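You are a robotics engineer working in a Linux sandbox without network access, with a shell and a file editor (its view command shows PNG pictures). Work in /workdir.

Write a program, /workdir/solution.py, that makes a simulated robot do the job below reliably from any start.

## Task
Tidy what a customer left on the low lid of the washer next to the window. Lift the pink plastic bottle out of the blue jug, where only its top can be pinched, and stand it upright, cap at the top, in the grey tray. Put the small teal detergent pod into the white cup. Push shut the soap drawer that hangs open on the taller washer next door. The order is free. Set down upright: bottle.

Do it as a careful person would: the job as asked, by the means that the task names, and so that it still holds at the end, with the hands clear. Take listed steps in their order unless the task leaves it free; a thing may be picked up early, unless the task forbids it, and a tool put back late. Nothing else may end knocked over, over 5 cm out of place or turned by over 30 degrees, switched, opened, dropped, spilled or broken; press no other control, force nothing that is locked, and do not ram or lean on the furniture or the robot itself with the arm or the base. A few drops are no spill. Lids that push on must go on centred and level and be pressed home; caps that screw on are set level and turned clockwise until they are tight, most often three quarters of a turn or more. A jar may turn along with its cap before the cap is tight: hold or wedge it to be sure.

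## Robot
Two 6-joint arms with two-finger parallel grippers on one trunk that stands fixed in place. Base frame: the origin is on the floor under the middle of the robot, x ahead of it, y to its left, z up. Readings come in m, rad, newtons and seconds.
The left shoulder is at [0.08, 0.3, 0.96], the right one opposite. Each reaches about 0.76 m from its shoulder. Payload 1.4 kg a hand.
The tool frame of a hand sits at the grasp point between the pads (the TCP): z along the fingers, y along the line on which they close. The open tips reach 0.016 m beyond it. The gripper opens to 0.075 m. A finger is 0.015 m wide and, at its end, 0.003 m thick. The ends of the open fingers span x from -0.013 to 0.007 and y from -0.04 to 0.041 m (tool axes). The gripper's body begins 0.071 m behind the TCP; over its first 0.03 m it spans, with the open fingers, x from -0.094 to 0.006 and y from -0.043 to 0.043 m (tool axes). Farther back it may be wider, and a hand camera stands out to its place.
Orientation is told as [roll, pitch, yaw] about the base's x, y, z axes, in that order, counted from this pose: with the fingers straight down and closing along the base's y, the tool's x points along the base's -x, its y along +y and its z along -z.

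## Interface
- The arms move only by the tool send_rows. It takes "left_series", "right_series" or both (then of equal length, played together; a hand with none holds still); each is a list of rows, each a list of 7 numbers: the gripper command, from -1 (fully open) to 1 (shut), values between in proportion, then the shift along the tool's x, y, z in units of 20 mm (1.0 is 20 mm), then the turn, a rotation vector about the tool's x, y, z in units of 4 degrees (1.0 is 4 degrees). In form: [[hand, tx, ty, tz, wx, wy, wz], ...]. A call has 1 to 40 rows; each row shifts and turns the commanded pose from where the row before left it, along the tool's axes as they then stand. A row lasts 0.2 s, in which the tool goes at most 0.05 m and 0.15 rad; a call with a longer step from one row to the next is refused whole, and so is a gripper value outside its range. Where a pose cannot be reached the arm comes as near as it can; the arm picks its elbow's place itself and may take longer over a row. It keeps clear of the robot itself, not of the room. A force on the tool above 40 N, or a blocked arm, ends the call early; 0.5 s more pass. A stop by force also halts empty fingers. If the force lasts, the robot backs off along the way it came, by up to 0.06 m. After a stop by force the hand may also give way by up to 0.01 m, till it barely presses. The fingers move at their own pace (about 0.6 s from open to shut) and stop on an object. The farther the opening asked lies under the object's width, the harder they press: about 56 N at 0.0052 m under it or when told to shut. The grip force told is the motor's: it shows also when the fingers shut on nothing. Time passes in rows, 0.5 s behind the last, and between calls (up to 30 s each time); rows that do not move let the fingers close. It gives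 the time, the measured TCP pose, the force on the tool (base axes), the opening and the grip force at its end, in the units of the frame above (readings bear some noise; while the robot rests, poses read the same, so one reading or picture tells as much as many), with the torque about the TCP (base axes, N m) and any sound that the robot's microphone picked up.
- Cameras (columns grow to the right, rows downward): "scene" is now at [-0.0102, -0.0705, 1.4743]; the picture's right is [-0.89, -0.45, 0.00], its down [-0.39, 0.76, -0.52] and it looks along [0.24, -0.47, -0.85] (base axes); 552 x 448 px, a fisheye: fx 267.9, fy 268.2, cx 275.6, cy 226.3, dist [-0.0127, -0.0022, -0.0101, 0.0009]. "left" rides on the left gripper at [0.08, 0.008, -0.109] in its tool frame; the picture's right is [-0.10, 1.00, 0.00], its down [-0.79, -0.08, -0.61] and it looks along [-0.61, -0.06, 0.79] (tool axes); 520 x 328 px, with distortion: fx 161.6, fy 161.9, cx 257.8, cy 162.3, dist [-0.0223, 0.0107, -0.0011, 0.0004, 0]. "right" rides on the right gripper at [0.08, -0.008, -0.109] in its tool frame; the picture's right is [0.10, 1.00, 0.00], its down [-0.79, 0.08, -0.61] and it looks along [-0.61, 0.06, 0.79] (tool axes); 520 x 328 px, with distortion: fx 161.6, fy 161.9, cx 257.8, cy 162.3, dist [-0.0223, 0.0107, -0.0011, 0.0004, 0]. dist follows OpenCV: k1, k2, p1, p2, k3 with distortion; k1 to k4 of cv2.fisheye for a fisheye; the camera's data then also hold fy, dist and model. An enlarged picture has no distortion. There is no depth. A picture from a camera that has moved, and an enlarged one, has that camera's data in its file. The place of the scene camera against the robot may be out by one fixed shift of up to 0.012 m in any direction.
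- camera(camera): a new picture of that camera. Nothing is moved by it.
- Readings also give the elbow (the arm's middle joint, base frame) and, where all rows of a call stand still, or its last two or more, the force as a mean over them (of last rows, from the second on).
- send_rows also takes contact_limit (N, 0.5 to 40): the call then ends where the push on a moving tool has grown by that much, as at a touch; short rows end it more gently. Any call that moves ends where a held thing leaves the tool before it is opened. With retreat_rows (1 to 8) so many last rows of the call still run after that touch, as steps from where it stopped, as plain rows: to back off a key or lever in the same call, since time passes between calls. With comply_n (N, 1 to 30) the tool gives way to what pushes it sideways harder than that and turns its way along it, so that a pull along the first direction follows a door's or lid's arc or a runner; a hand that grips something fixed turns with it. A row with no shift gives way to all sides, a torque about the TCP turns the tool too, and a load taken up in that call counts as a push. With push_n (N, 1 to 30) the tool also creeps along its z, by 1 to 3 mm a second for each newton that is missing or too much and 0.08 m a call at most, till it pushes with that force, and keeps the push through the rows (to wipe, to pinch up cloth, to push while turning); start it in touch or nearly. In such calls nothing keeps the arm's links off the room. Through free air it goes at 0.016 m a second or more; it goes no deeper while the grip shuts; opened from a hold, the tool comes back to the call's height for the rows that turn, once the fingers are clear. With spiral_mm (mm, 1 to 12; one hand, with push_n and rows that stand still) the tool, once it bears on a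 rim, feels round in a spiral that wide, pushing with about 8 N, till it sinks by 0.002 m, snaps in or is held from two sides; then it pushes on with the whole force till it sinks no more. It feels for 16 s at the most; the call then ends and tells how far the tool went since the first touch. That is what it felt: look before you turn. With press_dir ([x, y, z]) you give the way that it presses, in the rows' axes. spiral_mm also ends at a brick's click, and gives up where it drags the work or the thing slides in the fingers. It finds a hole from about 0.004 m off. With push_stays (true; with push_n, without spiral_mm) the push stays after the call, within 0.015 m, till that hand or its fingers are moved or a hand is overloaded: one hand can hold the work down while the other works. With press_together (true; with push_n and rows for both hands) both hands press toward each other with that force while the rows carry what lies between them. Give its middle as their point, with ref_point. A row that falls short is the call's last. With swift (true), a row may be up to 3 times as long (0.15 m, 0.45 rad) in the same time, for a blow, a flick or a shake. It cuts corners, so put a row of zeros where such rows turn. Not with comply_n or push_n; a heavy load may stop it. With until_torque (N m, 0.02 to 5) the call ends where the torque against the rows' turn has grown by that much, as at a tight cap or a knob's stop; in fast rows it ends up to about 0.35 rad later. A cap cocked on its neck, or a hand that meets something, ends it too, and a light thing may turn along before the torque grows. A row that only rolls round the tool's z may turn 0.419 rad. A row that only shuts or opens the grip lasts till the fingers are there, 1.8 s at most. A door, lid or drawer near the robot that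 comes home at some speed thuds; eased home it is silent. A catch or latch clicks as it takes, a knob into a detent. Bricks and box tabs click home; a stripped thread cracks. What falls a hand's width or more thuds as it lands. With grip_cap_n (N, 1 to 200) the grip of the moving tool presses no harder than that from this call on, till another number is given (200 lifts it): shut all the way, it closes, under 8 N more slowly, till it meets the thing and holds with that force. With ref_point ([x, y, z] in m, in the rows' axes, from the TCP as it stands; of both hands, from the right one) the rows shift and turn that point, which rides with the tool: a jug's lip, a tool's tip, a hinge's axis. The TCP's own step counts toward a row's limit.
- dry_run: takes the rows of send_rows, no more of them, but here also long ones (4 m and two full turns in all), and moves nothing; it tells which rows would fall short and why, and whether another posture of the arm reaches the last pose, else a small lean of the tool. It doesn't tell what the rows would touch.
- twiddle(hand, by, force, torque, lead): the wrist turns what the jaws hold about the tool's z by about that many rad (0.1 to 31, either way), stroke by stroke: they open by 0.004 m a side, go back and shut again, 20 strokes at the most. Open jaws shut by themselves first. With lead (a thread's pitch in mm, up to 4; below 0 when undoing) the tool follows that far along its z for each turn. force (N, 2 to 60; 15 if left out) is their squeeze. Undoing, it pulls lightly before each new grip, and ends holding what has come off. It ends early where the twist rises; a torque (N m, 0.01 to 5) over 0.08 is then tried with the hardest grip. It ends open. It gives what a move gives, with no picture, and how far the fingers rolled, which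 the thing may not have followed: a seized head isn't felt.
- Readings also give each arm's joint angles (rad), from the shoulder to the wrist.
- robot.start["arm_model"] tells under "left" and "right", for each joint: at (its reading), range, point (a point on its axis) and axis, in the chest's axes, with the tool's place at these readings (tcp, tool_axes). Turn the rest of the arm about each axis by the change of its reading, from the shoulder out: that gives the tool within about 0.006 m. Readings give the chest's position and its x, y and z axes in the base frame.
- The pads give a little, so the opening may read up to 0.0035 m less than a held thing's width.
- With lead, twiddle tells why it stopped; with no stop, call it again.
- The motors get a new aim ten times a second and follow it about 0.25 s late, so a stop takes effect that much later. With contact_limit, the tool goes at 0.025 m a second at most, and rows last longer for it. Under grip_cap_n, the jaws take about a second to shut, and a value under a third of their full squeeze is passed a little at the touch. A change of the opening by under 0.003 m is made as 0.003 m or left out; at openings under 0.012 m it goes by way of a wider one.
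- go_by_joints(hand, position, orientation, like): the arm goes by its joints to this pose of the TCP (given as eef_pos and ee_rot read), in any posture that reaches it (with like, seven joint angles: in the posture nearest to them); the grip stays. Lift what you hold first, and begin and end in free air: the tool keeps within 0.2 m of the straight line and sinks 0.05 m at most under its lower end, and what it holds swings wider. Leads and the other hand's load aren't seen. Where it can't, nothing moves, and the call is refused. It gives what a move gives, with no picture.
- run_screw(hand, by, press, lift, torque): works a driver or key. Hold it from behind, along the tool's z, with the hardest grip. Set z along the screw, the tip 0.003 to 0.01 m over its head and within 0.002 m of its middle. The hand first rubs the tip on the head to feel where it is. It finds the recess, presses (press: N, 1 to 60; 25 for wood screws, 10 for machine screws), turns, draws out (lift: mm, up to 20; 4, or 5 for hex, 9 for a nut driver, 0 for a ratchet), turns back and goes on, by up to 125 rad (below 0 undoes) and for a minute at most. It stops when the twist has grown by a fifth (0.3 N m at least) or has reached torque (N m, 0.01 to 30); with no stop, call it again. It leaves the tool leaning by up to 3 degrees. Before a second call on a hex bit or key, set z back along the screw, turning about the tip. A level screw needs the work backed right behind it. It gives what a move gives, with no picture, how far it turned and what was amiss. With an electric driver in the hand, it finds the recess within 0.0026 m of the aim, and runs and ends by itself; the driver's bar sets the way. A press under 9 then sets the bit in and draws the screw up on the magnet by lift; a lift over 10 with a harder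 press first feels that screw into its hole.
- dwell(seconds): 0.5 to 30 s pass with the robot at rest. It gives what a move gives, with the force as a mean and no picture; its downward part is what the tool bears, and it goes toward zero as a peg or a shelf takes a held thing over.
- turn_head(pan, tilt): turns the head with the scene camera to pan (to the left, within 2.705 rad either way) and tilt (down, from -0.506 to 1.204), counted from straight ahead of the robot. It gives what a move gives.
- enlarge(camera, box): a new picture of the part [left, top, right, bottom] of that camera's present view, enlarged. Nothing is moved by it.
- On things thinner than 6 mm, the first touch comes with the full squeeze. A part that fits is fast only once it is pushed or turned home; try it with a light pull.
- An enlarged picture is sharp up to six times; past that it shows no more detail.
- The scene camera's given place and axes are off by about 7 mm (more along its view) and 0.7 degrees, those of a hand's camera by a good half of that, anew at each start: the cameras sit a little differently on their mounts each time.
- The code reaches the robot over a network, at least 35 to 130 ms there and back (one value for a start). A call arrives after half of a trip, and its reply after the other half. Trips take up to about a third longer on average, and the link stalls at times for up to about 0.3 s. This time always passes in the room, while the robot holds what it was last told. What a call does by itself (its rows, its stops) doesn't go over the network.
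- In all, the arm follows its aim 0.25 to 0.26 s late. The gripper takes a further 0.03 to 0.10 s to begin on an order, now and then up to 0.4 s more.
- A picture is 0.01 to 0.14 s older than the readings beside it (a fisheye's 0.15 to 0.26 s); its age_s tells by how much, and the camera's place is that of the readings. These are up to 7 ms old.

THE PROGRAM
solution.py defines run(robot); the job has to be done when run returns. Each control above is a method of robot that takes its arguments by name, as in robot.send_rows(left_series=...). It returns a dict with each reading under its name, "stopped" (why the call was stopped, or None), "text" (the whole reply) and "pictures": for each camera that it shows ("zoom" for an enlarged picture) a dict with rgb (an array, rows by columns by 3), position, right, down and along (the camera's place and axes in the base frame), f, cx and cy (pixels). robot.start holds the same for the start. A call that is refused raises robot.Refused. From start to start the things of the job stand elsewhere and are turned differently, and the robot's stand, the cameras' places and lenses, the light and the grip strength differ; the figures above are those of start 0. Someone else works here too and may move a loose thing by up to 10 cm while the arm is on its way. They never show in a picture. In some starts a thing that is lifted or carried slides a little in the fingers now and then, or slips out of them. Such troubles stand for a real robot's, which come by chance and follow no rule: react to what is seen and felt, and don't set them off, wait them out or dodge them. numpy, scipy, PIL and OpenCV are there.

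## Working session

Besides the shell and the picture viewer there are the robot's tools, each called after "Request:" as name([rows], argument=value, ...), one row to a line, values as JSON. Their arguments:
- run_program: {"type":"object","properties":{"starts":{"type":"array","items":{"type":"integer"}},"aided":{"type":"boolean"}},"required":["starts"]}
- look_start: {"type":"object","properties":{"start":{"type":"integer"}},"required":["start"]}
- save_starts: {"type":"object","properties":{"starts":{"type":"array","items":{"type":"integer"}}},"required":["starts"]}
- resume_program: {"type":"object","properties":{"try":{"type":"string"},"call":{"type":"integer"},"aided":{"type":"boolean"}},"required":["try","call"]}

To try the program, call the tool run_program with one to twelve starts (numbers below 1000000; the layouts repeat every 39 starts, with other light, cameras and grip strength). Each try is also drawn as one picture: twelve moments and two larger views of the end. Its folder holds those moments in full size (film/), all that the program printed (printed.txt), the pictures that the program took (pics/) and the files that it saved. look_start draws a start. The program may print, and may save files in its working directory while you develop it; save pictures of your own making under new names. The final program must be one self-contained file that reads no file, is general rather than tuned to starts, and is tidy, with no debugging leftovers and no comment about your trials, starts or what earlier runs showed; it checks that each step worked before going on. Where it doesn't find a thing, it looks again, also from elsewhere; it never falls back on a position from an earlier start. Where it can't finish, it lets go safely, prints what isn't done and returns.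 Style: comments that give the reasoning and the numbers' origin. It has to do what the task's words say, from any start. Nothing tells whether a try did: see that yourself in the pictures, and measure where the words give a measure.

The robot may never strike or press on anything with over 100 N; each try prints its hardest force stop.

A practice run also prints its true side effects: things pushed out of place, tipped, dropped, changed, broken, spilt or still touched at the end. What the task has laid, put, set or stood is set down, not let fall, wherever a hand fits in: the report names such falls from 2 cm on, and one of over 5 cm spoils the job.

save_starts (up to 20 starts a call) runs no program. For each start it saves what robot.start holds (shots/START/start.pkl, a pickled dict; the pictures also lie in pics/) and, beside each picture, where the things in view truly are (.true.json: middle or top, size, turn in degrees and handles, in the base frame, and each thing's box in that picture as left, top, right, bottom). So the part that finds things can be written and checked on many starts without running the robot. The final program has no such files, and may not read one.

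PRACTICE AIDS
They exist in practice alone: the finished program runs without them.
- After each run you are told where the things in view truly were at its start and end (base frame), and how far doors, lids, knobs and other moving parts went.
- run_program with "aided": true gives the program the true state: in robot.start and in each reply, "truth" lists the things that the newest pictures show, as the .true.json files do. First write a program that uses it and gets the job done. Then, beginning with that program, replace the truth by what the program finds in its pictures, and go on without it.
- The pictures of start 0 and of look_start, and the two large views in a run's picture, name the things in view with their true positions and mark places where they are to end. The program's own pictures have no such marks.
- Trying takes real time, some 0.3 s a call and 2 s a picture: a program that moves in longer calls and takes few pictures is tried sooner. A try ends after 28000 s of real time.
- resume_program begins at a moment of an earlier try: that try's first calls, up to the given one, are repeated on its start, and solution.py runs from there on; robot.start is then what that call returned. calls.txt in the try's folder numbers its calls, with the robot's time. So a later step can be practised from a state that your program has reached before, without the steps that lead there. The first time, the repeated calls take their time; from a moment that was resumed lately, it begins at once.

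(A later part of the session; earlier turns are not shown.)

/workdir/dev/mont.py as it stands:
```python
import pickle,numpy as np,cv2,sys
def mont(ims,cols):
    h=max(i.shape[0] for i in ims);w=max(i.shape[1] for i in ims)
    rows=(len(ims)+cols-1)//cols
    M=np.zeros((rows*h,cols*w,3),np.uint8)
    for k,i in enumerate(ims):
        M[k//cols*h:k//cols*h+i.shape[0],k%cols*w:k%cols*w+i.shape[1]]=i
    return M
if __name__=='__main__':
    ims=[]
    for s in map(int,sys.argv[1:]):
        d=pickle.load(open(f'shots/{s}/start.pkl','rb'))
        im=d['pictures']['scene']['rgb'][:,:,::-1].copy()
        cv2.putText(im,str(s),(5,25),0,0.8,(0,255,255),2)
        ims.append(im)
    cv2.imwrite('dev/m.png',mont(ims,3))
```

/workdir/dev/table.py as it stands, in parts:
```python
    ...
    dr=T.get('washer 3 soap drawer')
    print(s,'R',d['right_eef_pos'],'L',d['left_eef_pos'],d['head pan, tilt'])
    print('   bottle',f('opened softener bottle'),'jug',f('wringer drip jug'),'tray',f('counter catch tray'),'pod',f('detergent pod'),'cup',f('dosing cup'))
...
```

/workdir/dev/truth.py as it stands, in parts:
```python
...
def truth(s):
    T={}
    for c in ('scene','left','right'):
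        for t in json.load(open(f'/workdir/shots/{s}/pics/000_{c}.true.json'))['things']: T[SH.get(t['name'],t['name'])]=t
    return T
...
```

```bash
cd /workdir; cat > dev/kin.py <<'E'
import numpy as np
from scipy.spatial.transform import Rotation as Rot
DOWN=np.diag([-1.,1.,-1.])
def rot_of(rpy): return Rot.from_euler('xyz',rpy).as_matrix()@DOWN
def tool_rot(yaw,pitch,roll=0.):
    return Rot.from_euler('z',yaw).as_matrix()@Rot.from_euler('y',-pitch).as_matrix()@DOWN@Rot.from_euler('z',roll).as_matrix()
L1,L2,L3,L4,OFF,BEND=0.264,0.2522,0.074,0.1663,0.044,0.240
LIM=np.array([[-2.58,3.02],[-1.536,2.059],[0.035,3.054],[-1.536,1.536],[0.035,3.107],[-2.059,2.059]])
def ik(hand,p,R):
    s=1 if hand=='left' else -1
    w=np.asarray(p)-OFF*R[:,0]-L4*R[:,2]-[0.06,0.3*s,0.96]
    az=np.arctan2(w[1],w[0]); e=np.array([np.cos(az),np.sin(az),0]); n=np.array([-e[1],e[0],0])
    z=R[:,2]; side=np.arcsin(np.clip(z@n,-1,1)); a=np.arctan2(z@e,z[2])%(2*np.pi)
    r=w@e-0.02-L3*np.sin(a); h=w[2]-L3*np.cos(a); d=np.hypot(r,h)
    c=(d*d-L1*L1-L2*L2)/(2*L1*L2)
    if c>1: return None,d
    el=np.arccos(max(c,-1)); q2=np.arctan2(r,h)-np.arctan2(L2*np.sin(el),L1+L2*np.cos(el)); q4=el+BEND
    q5=a-q2-q4
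    x0=np.cos(a)*e-np.sin(a)*np.array([0,0,1.]); y0=np.cross(z,x0)
    roll=np.arctan2(R[:,0]@y0,R[:,0]@x0)
    return np.array([-s*az,q2,q4,q5,np.pi/2+s*side,-s*roll]),d
def fk(model,q7):
    R=np.eye(3); t=np.zeros(3); pts=[]
    for at,q,pt,ax in zip(model['at'],q7,model['point'],model['axis']):
        pts.append(R@pt+t)
        Rj=Rot.from_rotvec(np.array(ax)*(q-at)).as_matrix()
        t=t+R@(np.array(pt)-Rj@pt); R=R@Rj
    return R@model['tcp']+t+[0,0,0.96],R@np.array(model['tool_axes']).T,np.array(pts)+[0,0,.96]
if __name__=='__main__':
    import pickle
    d=pickle.load(open('/workdir/shots/0/start.pkl','rb'))
    rng=np.random.default_rng(0)
    for hand in('left','right'):
        for k in range(4):
            q=np.array([0,.5,0,1.5,.5,1.57,0])+rng.uniform(-.6,.6,7); q[2]=0
            p,R,_=fk(d['arm_model'][hand],q)
            print(hand,np.round(q[[0,1,3,4,5,6]],3),np.round(ik(hand,p,R)[0],3))
E
python3 dev/kin.py
cat > dev/reach.py <<'E'
from kin import *
from truth import *
def minpitch(hand,p,dmax=0.510):
    s=1 if hand=='left' else -1
    yaw=np.arctan2(p[1]-0.3*s,p[0]-0.06)
    for ph in range(0,130):
        q,d=ik(hand,p,tool_rot(yaw,np.radians(ph)))
        if q is not None and d<dmax and np.all(q>LIM[:,0]+.03) and np.all(q<LIM[:,1]-.03): return ph
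for s in range(39):
    T=truth(s); g=lambda n,z:np.r_[T[n]['centre'][:2],z]
    print(s,*[f"{h[0]}: grasp {minpitch(h,g('bottle',1.095))} lift {minpitch(h,g('bottle',1.245))} tray {minpitch(h,g('tray',1.1))} trayup {minpitch(h,g('tray',1.18))}|" for h in('right','left')],'pod',minpitch('right',g('pod',.915)) if 'pod' in T else '-',minpitch('left',g('pod',.915)) if 'pod' in T else '-','cup',minpitch('right',g('cup',1.01)))
E
cd dev; python3 reach.py
```

```text
left [0.164 0.224 0.92  0.876 2.065 0.128] [0.165 0.224 0.919 0.876 2.066 0.128]
left [ 0.275  0.552  1.879 -0.097  1.999 -0.56 ] [ 0.275  0.552  1.879 -0.096  1.999 -0.56 ]
left [ 0.276  0.111  1.55   0.26   1.477 -0.566] [ 0.276  0.111  1.55   0.26   1.477 -0.566]
left [-0.451  0.705  1.638  0.36   2.167  0.577] [-0.451  0.705  1.638  0.361  2.167  0.577]
right [0.223 0.681 1.367 0.062 1.836 0.03 ] [0.223 0.681 1.366 0.062 1.836 0.03 ]
right [-0.228  0.483  2.021  0.329  1.656 -0.214] [-0.228  0.483  2.02   0.329  1.656 -0.214]
right [ 0.113  0.305  1.968  0.173  1.718 -0.499] [ 0.113  0.306  1.968  0.173  1.718 -0.499]
right [ 0.399  0.845  1.952 -0.03   1.373 -0.42 ] [ 0.399  0.845  1.951 -0.03   1.373 -0.42 ]
0 r: grasp 34 lift 63 tray 30 trayup 46| l: grasp None lift None tray None trayup None| pod 17 None cup 30
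1 r: grasp 34 lift 63 tray 47 trayup 61| l: grasp None lift None tray None trayup None| pod - - cup 12
2 r: grasp 65 lift 90 tray 78 trayup 90| l: grasp None lift None tray 58 trayup 71| pod 42 None cup 36
3 r: grasp 62 lift 86 tray 69 trayup 81| l: grasp None lift None tray 76 trayup 89| pod 37 None cup 60
4 r: grasp 61 lift 86 tray 84 trayup 98| l: grasp None lift None tray 93 trayup 117| pod 43 None cup 28
5 r: grasp 76 lift 102 tray 91 trayup 109| l: grasp None lift None tray 73 trayup 85| pod 37 55 cup 47
6 r: grasp 61 lift 85 tray 80 trayup 93| l: grasp 99 lift None tray 65 trayup 77| pod 24 46 cup 41
7 r: grasp 85 lift None tray 106 trayup None| l: grasp None lift None tray 68 trayup 80| pod 39 46 cup 63
8 r: grasp 62 lift 87 tray 68 trayup 80| l: grasp None lift None tray 75 trayup 88| pod 44 None cup 30
9 r: grasp 70 lift 95 tray 83 trayup 97| l: grasp None lift None tray 69 trayup 81| pod 25 94 cup 67
10 r: grasp 59 lift 83 tray 84 trayup 97| l: grasp None lift None tray 96 trayup None| pod 16 None cup 56
11 r: grasp 65 lift 90 tray 96 trayup None| l: grasp None lift None tray 78 trayup 90| pod 49 None cup 56
12 r: grasp 64 lift 88 tray None trayup None| l: grasp 91 lift None tray 81 trayup 95| pod 43 None cup 37
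13 r: grasp 67 lift 91 tray 96 trayup None| l: grasp 98 lift None tray 74 trayup 86| pod 25 68 cup 53
14 r: grasp 61 lift 85 tray None trayup None| l: grasp None lift None tray 81 trayup 94| pod - - cup 32
15 r: grasp 60 lift 84 tray 77 trayup 89| l: grasp 108 lift None tray 59 trayup 71| pod 22 None cup 48
16 r: grasp 40 lift 67 tray 59 trayup 71| l: grasp None lift None tray None trayup None| pod 23 None cup 13
17 r: grasp 68 lift 93 tray 76 trayup 89| l: grasp None lift None tray 87 trayup 102| pod 37 None cup 52
18 r: grasp 72 lift 97 tray None trayup None| l: grasp None lift None tray 85 trayup 99| pod 27 None cup 58
19 r: grasp 74 lift 100 tray 89 trayup 105| l: grasp 79 lift 107 tray 61 trayup 73| pod 36 40 cup 53
20 r: grasp 69 lift 94 tray 77 trayup 89| l: grasp 79 lift 107 tray 54 trayup 67| pod 20 56 cup 58
21 r: grasp 70 lift 95 tray None trayup None| l: grasp None lift None tray 69 trayup 81| pod 43 None cup 41
22 r: grasp 79 lift 108 tray 89 trayup 106| l: grasp None lift None tray 99 trayup None| pod 33 None cup 73
23 r: grasp 35 lift 63 tray 38 trayup 53| l: grasp None lift None tray None trayup None| pod 3 None cup 25
24 r: grasp 35 lift 63 tray 42 trayup 56| l: grasp None lift None tray None trayup None| pod 0 None cup 23
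25 r: grasp 64 lift 88 tray 81 trayup 94| l: grasp None lift None tray 74 trayup 86| pod 22 80 cup 51
26 r: grasp 67 lift 92 tray 93 trayup None| l: grasp None lift None tray 82 trayup 95| pod 23 68 cup 53
27 r: grasp 56 lift 80 tray 59 trayup 71| l: grasp None lift None tray 74 trayup 87| pod 15 None cup 44
28 r: grasp 64 lift 89 tray 84 trayup 98| l: grasp None lift None tray None trayup None| pod 35 None cup 64
29 r: grasp 55 lift 80 tray 68 trayup 80| l: grasp None lift None tray 82 trayup 95| pod 20 None cup 59
30 r: grasp 55 lift 80 tray 60 trayup 72| l: grasp None lift None tray 74 trayup 86| pod - - cup 31
31 r: grasp 75 lift 101 tray None trayup None| l: grasp None lift None tray 84 trayup 98| pod - - cup 60
32 r: grasp 74 lift 100 tray 91 trayup 108| l: grasp None lift None tray None trayup None| pod 31 None cup 64
33 r: grasp None lift None tray None trayup None| l: grasp 102 lift None tray 68 trayup 80| pod 36 51 cup 46
34 r: grasp 54 lift 79 tray 67 trayup 79| l: grasp None lift None tray 63 trayup 75| pod 15 59 cup 34
35 r: grasp 67 lift 91 tray None trayup None| l: grasp None lift None tray 72 trayup 84| pod 50 None cup 54
36 r: grasp 71 lift 96 tray 82 trayup 95| l: grasp None lift None tray 70 trayup 83| pod 34 None cup 56
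37 r: grasp 57 lift 82 tray 71 trayup 83| l: grasp 85 lift None tray 61 trayup 73| pod 34 None cup 46
38 r: grasp 59 lift 83 tray 78 trayup 91| l: grasp None lift None tray 73 trayup 85| pod 28 None cup 55
```

```bash
cd /workdir; cat > dev/lib0.py <<'E'
import sys; sys.path.insert(0,'/workdir/dev')
from kin import *
import pickle
np.set_printoptions(precision=4,suppress=True,linewidth=200)
class Arm:
    def __init__(s,robot,hand):
        s.r=robot; s.h=hand; s.last=robot.start
        s.p=np.array(robot.start[hand+'_eef_pos']); s.R=rot_of(robot.start[hand+'_ee_rot']); s.g=-1.
    def rows(s,p,R,step=0.03,turn=0.12):
        p=np.array(p,float); rv=Rot.from_matrix(s.R.T@R).as_rotvec()
        n=max(1,int(np.ceil(max(np.linalg.norm(p-s.p)/step,np.linalg.norm(rv)/turn))))
        rows=[]; d=(p-s.p)/n
        for k in range(n):
            rows.append([s.g,*(s.R.T@d/0.02),*(np.degrees(rv/n)/4)])
            s.R=s.R@Rot.from_rotvec(rv/n).as_matrix()
        s.p=p
        return [[float(x) for x in r] for r in rows]
    def send(s,rows,**k):
        for i in range(0,len(rows),40):
            r=s.r.send_rows(**{s.h+'_series':rows[i:i+40]},**k); s.last=r; s.rep()
            if r['stopped']: break
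        return r
    def go(s,p,R=None,step=0.03,**k):
        return s.send(s.rows(p,s.R if R is None else R,step),**k)
    def grip(s,g,**k):
        s.g=g; return s.send([[g,0,0,0,0,0,0]]*2,**k)
    def meas(s): return np.array(s.last[s.h+'_eef_pos']),rot_of(s.last[s.h+'_ee_rot'])
    def rep(s):
        r=s.last; p,R=s.meas()
        print(s.h,'t',r['time'],'cmd',s.p,'err',p-s.p,'rot',np.degrees(Rot.from_matrix(R@s.R.T).as_rotvec()).round(1),'F',r[s.h+'_force'],'w',r[s.h+'_grip_width'],r[s.h+'_finger_force'],r['stopped'])
def proj(pic,P):
    P=np.atleast_2d(P)-pic['position']; x,y,z=P@pic['right'],P@pic['down'],P@pic['along']
    m=pic.get('model'); d=pic.get('dist')
    if m=='fisheye':
        r=np.hypot(x,y); t=np.arctan2(r,z); td=t*(1+d[0]*t**2+d[1]*t**4+d[2]*t**6+d[3]*t**8); a,b=x/r*td,y/r*td
    else:
        a,b=x/z,y/z
        if m=='radial':
            r2=a*a+b*b; k=1+d[0]*r2+d[1]*r2**2+d[4]*r2**3
            a,b=a*k+2*d[2]*a*b+d[3]*(r2+2*a*a),b*k+d[2]*(r2+2*b*b)+2*d[3]*a*b
    return np.c_[pic['cx']+pic['f']*a,pic['cy']+pic.get('fy',pic['f'])*b]
def tr(robot):
    from truth import SH
    return {SH.get(t['name'],t['name']):t for t in robot.get('truth',[])}
E
cat > solution.py <<'E'
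import sys; sys.path.insert(0,'/workdir/dev')
from lib0 import *
def run(robot):
    L,R=Arm(robot,'left'),Arm(robot,'right')
    print(type(robot.start['truth']), str(robot.start['truth'])[:300])
    L.go([0.30,0.3,0.98],tool_rot(0,0.6)); print(L.last['text']); print(L.last.keys(), L.last['pictures'].keys())
    L.send([[-1,0,0,0,0,0,0]]*3); L.send([[-1,0,0,0,0,0,0]]*3)
    L.go([0.30,0.3,0.981]); L.go([0.30,0.3,0.98]); L.go([0.30,0.3,0.981]); L.go([0.30,0.3,0.98])
    R.go([0.30,-0.3,0.98],tool_rot(0,0.6))
    r=robot.turn_head(pan=-0.05,tilt=0.65); print(r['text'],r['pictures'].keys())
    r=robot.camera(camera='scene'); print(r['text']); pic=r['pictures']['scene']; T=tr(r)
    out={'scene':pic,'T':T}
    for n,w in (('bottle',46),('tray',46),('pod',46),('drawer',46),('jug',120)):
        c=proj(pic,T[n]['centre'])[0]
        r=robot.enlarge(camera='scene',box=[int(c[0]-w),int(c[1]-w),int(c[0]+w),int(c[1]+w)]); z=r['pictures']['zoom']
        print(r['text'],{k:(v.shape if k=='rgb' else v) for k,v in z.items()}); out[n]=z
    pickle.dump(out,open('out.pkl','wb'))
    # gripper seen from the head, from its side
    L.go([0.35,0.0,1.15],tool_rot(-1.57,1.57,-1.0))
    r=robot.camera(camera='scene'); c=proj(r['pictures']['scene'],L.p+[0,0.08,0])[0]; w=100
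    r=robot.enlarge(camera='scene',box=[int(c[0]-w),int(c[1]-w),int(c[0]+w),int(c[1]+w)])
    r=robot.enlarge(camera='left',box=[130,80,390,328]);z=r['pictures']['zoom']
    print(r['text'],{k:(v.shape if k=='rgb' else v) for k,v in z.items()})
    print(robot.dry_run(right_series=R.rows([0.9,-0.3,1.1],tool_rot(0,1.5),step=0.2))['text'])
E
```

```text
(no output)
```

Request:
run_program(starts=[11], aided=true)

```text
start 11: the program ran to its end; ended at 14 s after 20 calls; force stops 0; side effects: none; picture: runs/004_start11/film.png
truly, at the start (base frame, m): opened softener bottle middle [0.688, -0.144, 1.008], turned -86.0 degrees; counter catch tray middle [0.714, 0.061, 0.935], turned 23.0 degrees; detergent pod middle [0.719, -0.255, 0.914], turned 178.0 degrees; dosing cup middle [0.711, -0.334, 0.948], turned 159.0 degrees; washer 3 soap drawer middle [0.485, 0.274, 0.794], slid to 0.1 (shut 0.0, open 0.15); washer 3 stop key middle [0.527, 0.404, 0.934], slid to -0.0 (shut 0.0, open 0.003); washer 3 start key middle [0.524, 0.454, 0.934], slid to -0.0 (shut 0.0, open 0.003); washer 4 soap drawer middle [0.632, -0.408, 0.794], slid to 0.0 (shut 0.0, open 0.15); wringer drip jug middle [0.688, -0.144, 0.97], turned -86.0 degrees; washer 4 door middle [0.565, -0.142, 0.572], turned to 0.0 degrees (shut 0.0, open 92.0); lid middle [0.688, -0.144, 1.099], turned -86.0 degrees; washer 3 door middle [0.517, 0.547, 0.572], turned to 0.0 degrees (shut 0.0, open 112.0)
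truly, at the end (base frame, m): opened softener bottle middle [0.688, -0.144, 1.008], turned -86.0 degrees; counter catch tray middle [0.714, 0.061, 0.935], turned 23.0 degrees; detergent pod middle [0.719, -0.255, 0.914], turned 178.0 degrees; dosing cup middle [0.711, -0.334, 0.948], turned 159.0 degrees; washer 3 soap drawer middle [0.485, 0.274, 0.794], slid to 0.1 (shut 0.0, open 0.15); lid middle [0.688, -0.144, 1.099], turned -86.0 degrees; washer 4 soap drawer middle [0.632, -0.408, 0.794], slid to 0.0 (shut 0.0, open 0.15); wringer drip jug middle [0.688, -0.144, 0.97], turned -86.0 degrees
truly, parts that move: washer 3 soap drawer slides from 0 (shut) to 150 (open) mm: 100 at the start, 100 to 100 on the way, 100 at the end; washer 3 stop key slides from 0 (shut) to 3 (open) mm: -0 at the start, -0 to -0 on the way, -0 at the end; washer 3 start key slides from 0 (shut) to 3 (open) mm: -0 at the start, -0 to -0 on the way, -0 at the end; washer 4 soap drawer slides from 0 (shut) to 150 (open) mm: 0 at the start, 0 to 0 on the way, 0 at the end; washer 4 door turns from 0 (shut) to 92 (open) degrees: 0 at the start, 0 to 0 on the way, 0 at the end; washer 3 door turns from 0 (shut) to 112 (open) degrees: 0 at the start, 0 to 0 on the way, 0 at the end; washer 3 cold key slides from 0 (shut) to 3 (open) mm: -0 at the start, -0 to -0 on the way, -0 at the end; washer 3 gentle key slides from 0 (shut) to 3 (open) mm: -0 at the start, -0 to -0 on the way, -0 at the end
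ht_ee_rot: [0.002, -0.605, -0.002]
right_force: [1.8, -0.3, 1.3]
right_torque: [0.05, 0.01, 0.03]
right_grip_width: 0.075
right_finger_force: 0.1
right_joint angles: [-0.003, -0.515, 0.0, 2.271, 0.78, 1.567, -0.002]
right_elbow: [-0.05, -0.3, 1.1901]
chest position: [0.0003, 0.0001, 0.96]
chest axes: [[1.0, 0.0, 0.0], [0.0, 1.0, 0.0], [0.0, 0.0, 1.0]]
head pan, tilt: [-0.049, 0.651] dict_keys([])
taken
5.75 times; it has an f, cx and cy of its own {'position': array([ 0.0567, -0.0051,  1.5082]), 'right': array([-0.0497, -0.9988,  0.    ]), 'down': array([-0.6049,  0.0301, -0.7958]), 'along': array([ 0.7948, -0.0395, -0.6056]), 'f': 1540.8, 'cx': 68.2, 'cy': 253.1, 'age_s': 0.23, 'rgb': (552, 552, 3)}
5.74 times; it has an f, cx and cy of its own {'position': array([ 0.0567, -0.0051,  1.5082]), 'right': array([-0.0497, -0.9988,  0.    ]), 'down': array([-0.6049,  0.0301, -0.7958]), 'along': array([ 0.7948, -0.0395, -0.6056]), 'f': 1536.5, 'cx': 461.7, 'cy': 168.1, 'age_s': 0.243, 'rgb': (552, 552, 3)}
5.45 times; it has an f, cx and cy of its own {'position': array([ 0.0567, -0.0051,  1.5082]), 'right': array([-0.0497, -0.9988,  0.    ]), 'down': array([-0.6049,  0.0301, -0.7958]), 'along': array([ 0.7948, -0.0395, -0.6056]), 'f': 1459.2, 'cx': -95.2, 'cy': 163.9, 'age_s': 0.246, 'rgb': (552, 552, 3)}
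4.24 times; it has an f, cx and cy of its own {'position': array([ 0.0567, -0.0051,  1.5082]), 'right': array([-0.0497, -0.9988,  0.    ]), 'down': array([-0.6049,  0.0301, -0.7958]), 'along': array([ 0.7948, -0.0395, -0.6056]), 'f': 1135.7, 'cx': 765.5, 'cy': -238.1, 'age_s': 0.236, 'rgb': (552, 552, 3)}
1.85 times; it has an f, cx and cy of its own {'position': array([ 0.0567, -0.0051,  1.5082]), 'right': array([-0.0497, -0.9988,  0.    ]), 'down': array([-0.6049,  0.0301, -0.7958]), 'along': array([ 0.7948, -0.0395, -0.6056]), 'f': 495.8, 'cx': 187.5, 'cy': 241.1, 'age_s': 0.239, 'rgb': (552, 552, 3)}
left t 14.0 cmd [0.35 0.   1.15] err [0.0014 0.0012 0.0033] rot [ 0.  -0.4  0.9] F [-2.3, 1.6, 1.1] w 0.075 0.0 None
1.31 times; it has an f, cx and cy of its own {'position': array([0.2869, 0.1099, 1.1027]), 'right': array([ 0.6264,  0.0091, -0.7795]), 'down': array([0.6084, 0.6195, 0.4962]), 'along': array([ 0.4873, -0.785 ,  0.3825]), 'f': 211.0, 'cx': 257.2, 'cy': 108.2, 'age_s': 0.044, 'rgb': (327, 520, 3)}
right hand would fall short: row 7, 8 (row 7: the arm is stretched; short by 0.059 m and 0.087 rad; no clear posture reaches the last pose from here)
```

```bash
cd /workdir; ls runs/004_start11 runs/004_start11/pics; grep -E '^(left|right) t' runs/004_start11/printed.txt; grep -E 'dict_keys|<class' runs/004_start11/printed.txt; cat runs/004_start11/calls.txt | cut -c1-150; cat > dev/pm.py <<'E'
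import sys,cv2,glob
from mont import mont
# pm.py cols scale files...
cols=int(sys.argv[1]); sc=float(sys.argv[2]); ims=[]
for f in sys.argv[3:]:
    im=cv2.imread(f); im=cv2.resize(im,None,fx=sc,fy=sc,interpolation=cv2.INTER_AREA if sc<1 else cv2.INTER_CUBIC)
    cv2.putText(im,f.split('/')[-1][:-4],(3,14),0,0.45,(0,255,255),1); ims.append(im)
cv2.imwrite('/workdir/dev/m.png',mont(ims,cols))
E
python3 dev/pm.py 3 1 runs/004_start11/pics/*zoom*.png
```

```text
runs/004_start11:
calls.txt
film
film.png
out.pkl
pics
printed.txt
solution.py

runs/004_start11/pics:
000_left.json
000_left.png
000_right.json
000_right.png
000_scene.json
000_scene.png
011_scene.json
011_scene.png
012_zoom.json
012_zoom.png
013_zoom.json
013_zoom.png
014_zoom.json
014_zoom.png
015_zoom.json
015_zoom.png
016_zoom.json
016_zoom.png
018_scene.json
018_scene.png
019_zoom.json
019_zoom.png
020_zoom.json
020_zoom.png
left t 1.6 cmd [0.3  0.3  0.98] err [0.0027 0.0003 0.0019] rot [ 0.1 -0.1  0.2] F [2.1, -0.4, 2.7] w 0.075 0.0 None
left t 2.7 cmd [0.3  0.3  0.98] err [0.0019 0.0002 0.0002] rot [0.1 0.1 0.1] F [1.3, 0.9, 1.8] w 0.075 0.0 None
left t 3.9 cmd [0.3  0.3  0.98] err [0.0019 0.0002 0.0002] rot [0.1 0.1 0.1] F [1.7, 0.0, 1.4] w 0.075 0.1 None
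left t 4.7 cmd [0.3   0.3   0.981] err [ 0.0019  0.0003 -0.0008] rot [0.1 0.1 0.1] F [-0.5, 0.1, -0.7] w 0.075 0.0 None
left t 5.5 cmd [0.3  0.3  0.98] err [0.0018 0.0009 0.0006] rot [0.  0.1 0.3] F [1.7, -1.5, 1.4] w 0.075 0.1 None
left t 6.2 cmd [0.3   0.3   0.981] err [0.0015 0.0001 0.    ] rot [0.  0.1 0.1] F [1.5, -0.4, 0.9] w 0.075 0.0 None
left t 7.0 cmd [0.3  0.3  0.98] err [0.0015 0.0005 0.0009] rot [0.  0.1 0.3] F [1.2, -0.1, 1.4] w 0.075 0.0 None
right t 8.8 cmd [ 0.3  -0.3   0.98] err [ 0.003  -0.0007  0.0021] rot [ 0.2 -0.5 -0. ] F [3.8, -0.4, 2.4] w 0.075 0.1 None
left t 14.0 cmd [0.35 0.   1.15] err [0.0014 0.0012 0.0033] rot [ 0.  -0.4  0.9] F [-2.3, 1.6, 1.1] w 0.075 0.0 None
<class 'list'> [{'name': 'opened softener bottle', 'centre': [0.688, -0.144, 1.008], 'size': [0.068, 0.068, 0.198], 'yaw': -86.0, 'tilt': 0, 'foot_top_z': [0.909, 1.107]}, {'name': 'counter catch tray', 'centre': [0.714, 0.061, 0.935], 'size': [0.15, 0.19, 0.06], 'yaw': 23.0, 'tilt': 0, 'foot_top_z': [0.905, 0.965
dict_keys(['stopped', 'text', 'time', 'left_eef_pos', 'left_ee_rot', 'left_force', 'left_torque', 'left_grip_width', 'left_finger_force', 'left_joint angles', 'left_elbow', 'right_eef_pos', 'right_ee_rot', 'right_force', 'right_torque', 'right_grip_width', 'right_finger_force', 'right_joint angles', 'right_elbow', "left joints allow a turn about the tool's z of", 'chest position', 'chest axes', 'head pan, tilt', 'truth', 'pictures']) dict_keys([])
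head pan, tilt: [-0.049, 0.651] dict_keys([])
1 1.6 s send_rows
2 2.7 s send_rows
3 3.9 s send_rows
4 4.7 s send_rows
5 5.5 s send_rows
6 6.2 s send_rows
7 7.0 s send_rows
8 8.8 s send_rows
9 10.1 s turn_head
10 10.1 s camera
11 10.2 s enlarge
12 10.3 s enlarge
13 10.3 s enlarge
14 10.4 s enlarge
15 10.5 s enlarge
16 14.0 s send_rows
17 14.1 s camera
18 14.1 s enlarge
19 14.2 s enlarge
20 14.3 s dry_run
```

View /workdir/dev/m.png

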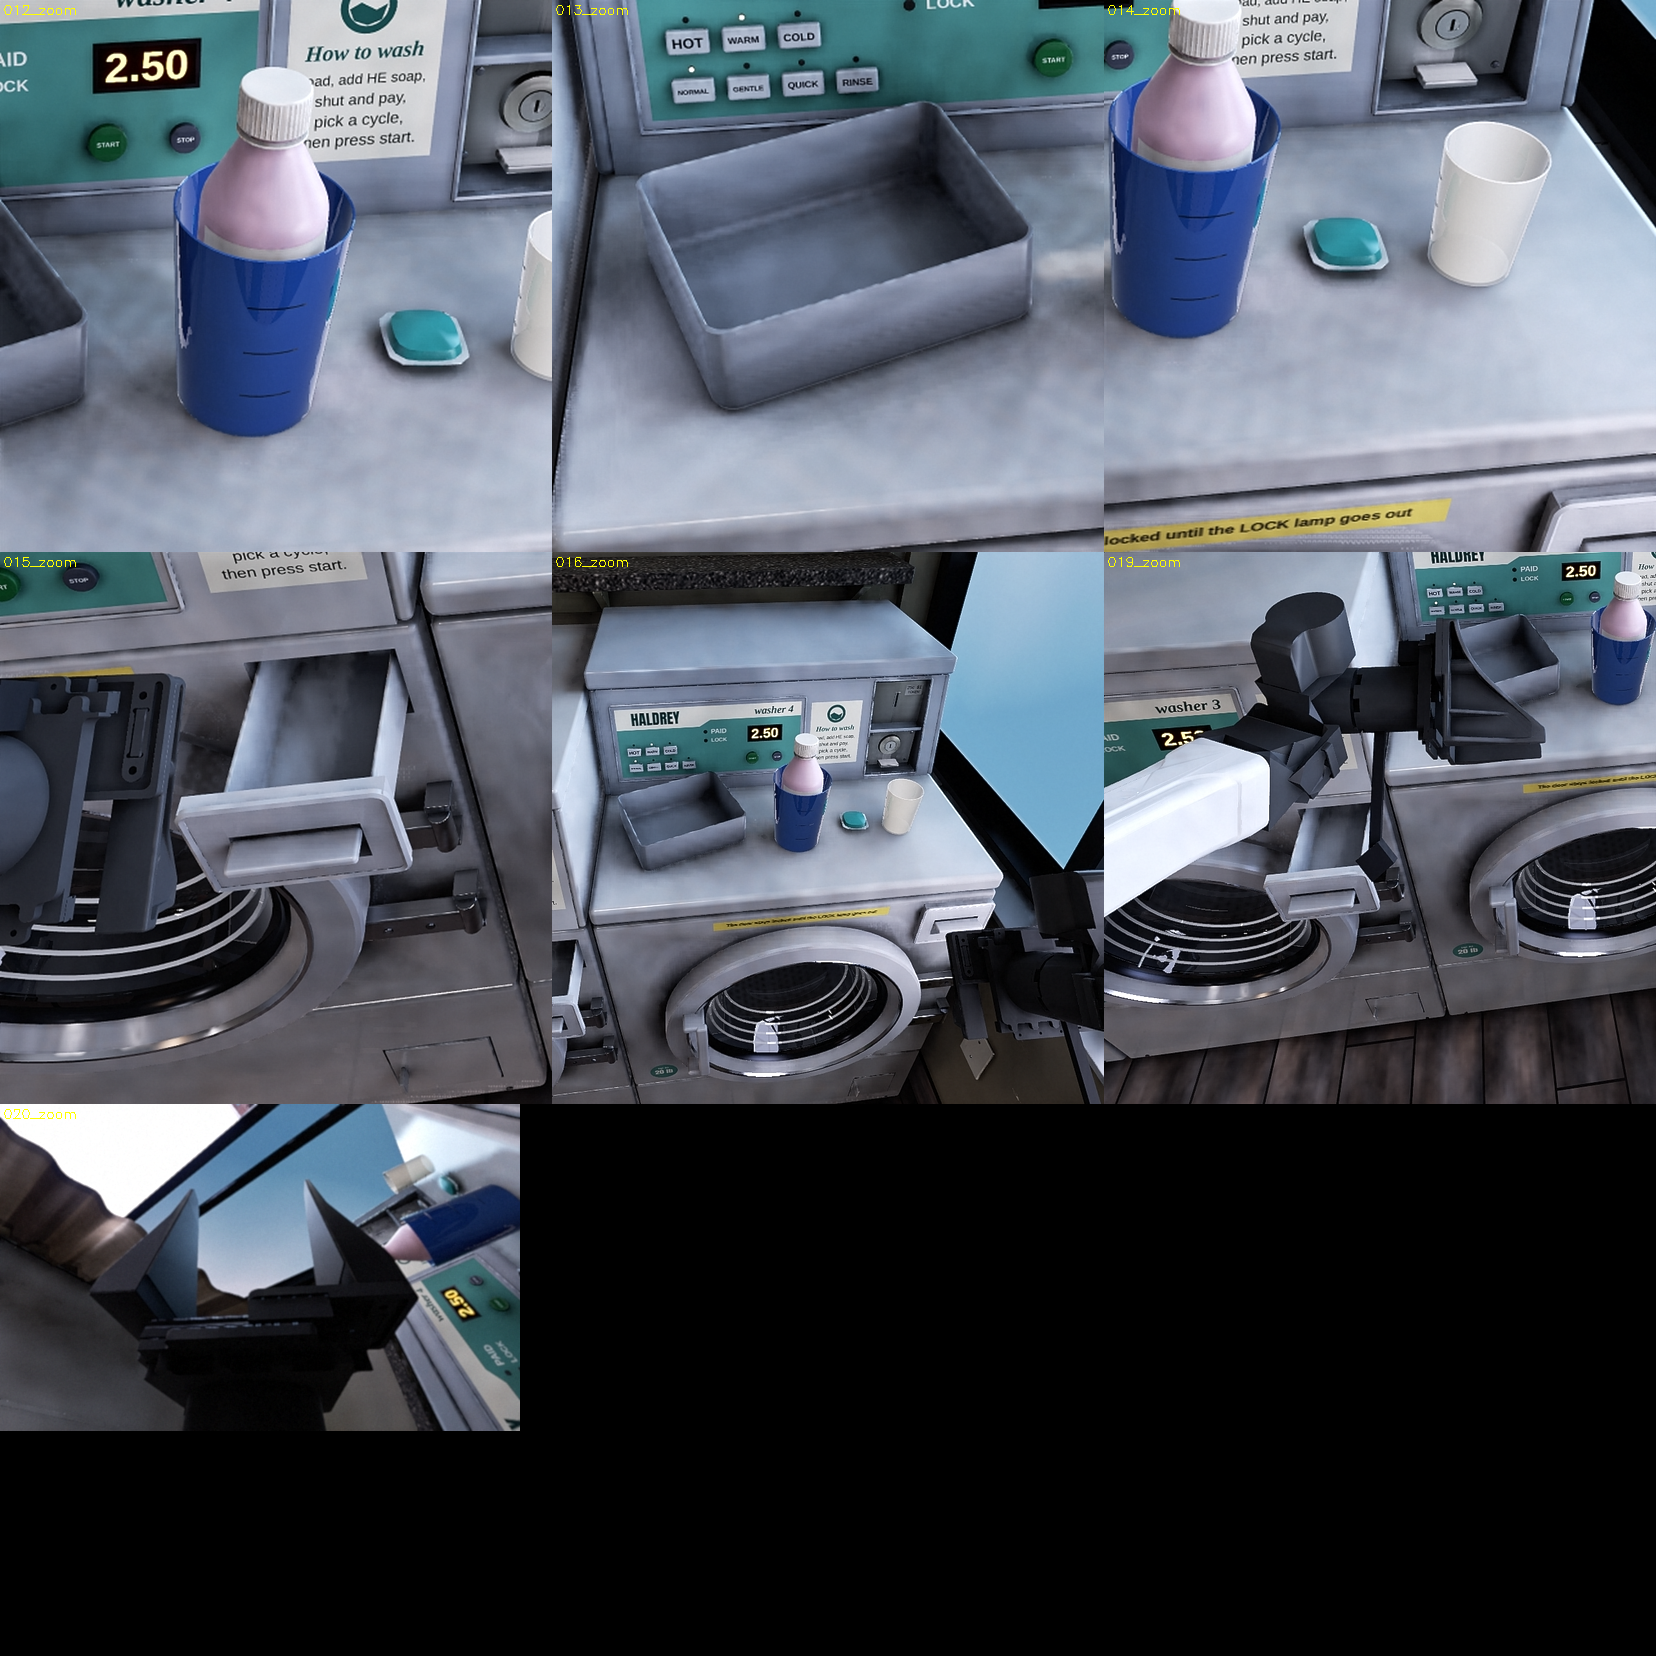

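```bash
cd /workdir; cat >> dev/truth.py <<'E'
def frame(T):
    """washer frame from door centre and drawer: returns R (washer->base), origin"""
    a=np.array(T['drawer']['axis'][:2]); h=np.array(T['drawer']['handles'][0][:2])
    op=T['drawer']['now']; hm=np.array([-0.032-op,0.4194])
    if 'door' in T:
        o=np.array(T['door']['centre'][:2]); d=h-o
        yaw=np.arctan2(d[1],d[0])-np.arctan2(hm[1],hm[0])
    else:
        yaw=np.arctan2(-a[1],-a[0]); o=h-np.array([[np.cos(yaw),-np.sin(yaw)],[np.sin(yaw),np.cos(yaw)]])@hm
    c,s=np.cos(yaw),np.sin(yaw)
    return np.array([[c,-s,0],[s,c,0],[0,0,1]]),np.r_[o,0]
E
cat > solution.py <<'E'
import sys; sys.path.insert(0,'/workdir/dev')
from lib0 import *
from truth import frame
def run(robot):
    A={h:Arm(robot,h) for h in('left','right')}
    T=tr(robot.start); out=[]
    def keep(tag,r):
        T.update(tr(r)); pic=list(r['pictures'].values())[0]
        out.append(dict(tag=tag,pic=pic,T=dict(T),rd={k:v for k,v in r.items() if k not in('pictures','text','truth')},last={h:{k:v for k,v in A[h].last.items() if k not in('pictures','text','truth')} for h in A})); return pic
    def park(h):
        s=1 if h=='left' else -1; a=A[h]
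        az=np.arctan2(a.p[1]-.3*s,a.p[0]-.06)
        a.go([0.06+0.24*np.cos(az),0.3*s+0.24*np.sin(az),1.0],tool_rot(az,0.7))
    for h in A: park(h)
    A['right'].go([0.3,-0.3,1.0],tool_rot(0,0.7))
    c=np.array(T['bottle']['centre'])
    robot.turn_head(pan=float(np.arctan2(c[1],c[0])+0.12),tilt=0.7)
    pic=keep('scene',robot.camera(camera='scene'))
    Rw,o=frame(T)
    def zoom(tag,P,w,h=None):
        c=proj(pic,P)[0]; h=h or w
        keep(tag,robot.enlarge(camera='scene',box=[int(max(0,c[0]-w)),int(max(0,c[1]-h)),int(min(552,c[0]+w)),int(min(448,c[1]+h))]))
    zoom('lid',Rw@[0.14,0.0,0.96]+o,120,90)
    zoom('lidL',Rw@[0.14,0.17,0.98]+o,60)
    zoom('lidR',Rw@[0.14,-0.17,0.98]+o,60)
    zoom('drawer',Rw@[-0.03,0.5,0.86]+o,70)
    def view(h,name,z,pitch,back,tag):
        s=1 if h=='left' else -1; a=A[h]
        p=np.r_[T[name]['centre'][:2],z]; az=np.arctan2(p[1]-.3*s,p[0]-.06); R=tool_rot(az,pitch)
        q=p-back*R[:,2]
        while ik(h,q,R)[0] is None or ik(h,q,R)[1]>0.505: q=q-0.005*np.array([np.cos(az),np.sin(az),0])
        a.go(np.r_[a.p[:2],max(q[2],1.1)],tool_rot(az,max(pitch,1.1)))
        a.go(np.r_[q[:2],max(q[2],1.1)],tool_rot(az,max(pitch,1.1))); a.go(q,R); a.grip(-1)
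        keep(tag+'_'+h,robot.camera(camera=h)); keep(tag+'z_'+h,robot.enlarge(camera=h,box=[130,40,390,204]))
    view('right','bottle',1.10,1.35,0.07,'bottle')
    A['right'].go(A['right'].p-0.08*A['right'].R[:,2])
    view('right','cup',1.06,1.15,0.05,'cup')
    if 'pod' in T: view('right','pod',0.95,0.75,0.15,'pod')
    A['right'].go(A['right'].p+[0,0,0.05]); park('right')
    h='left' if Rw[1,0]>-0.3 else 'right'
    view(h,'tray',1.12,1.3,0.12,'tray'); park(h)
    pickle.dump(out,open('out.pkl','wb'))
E
```

```text
(no output)
```

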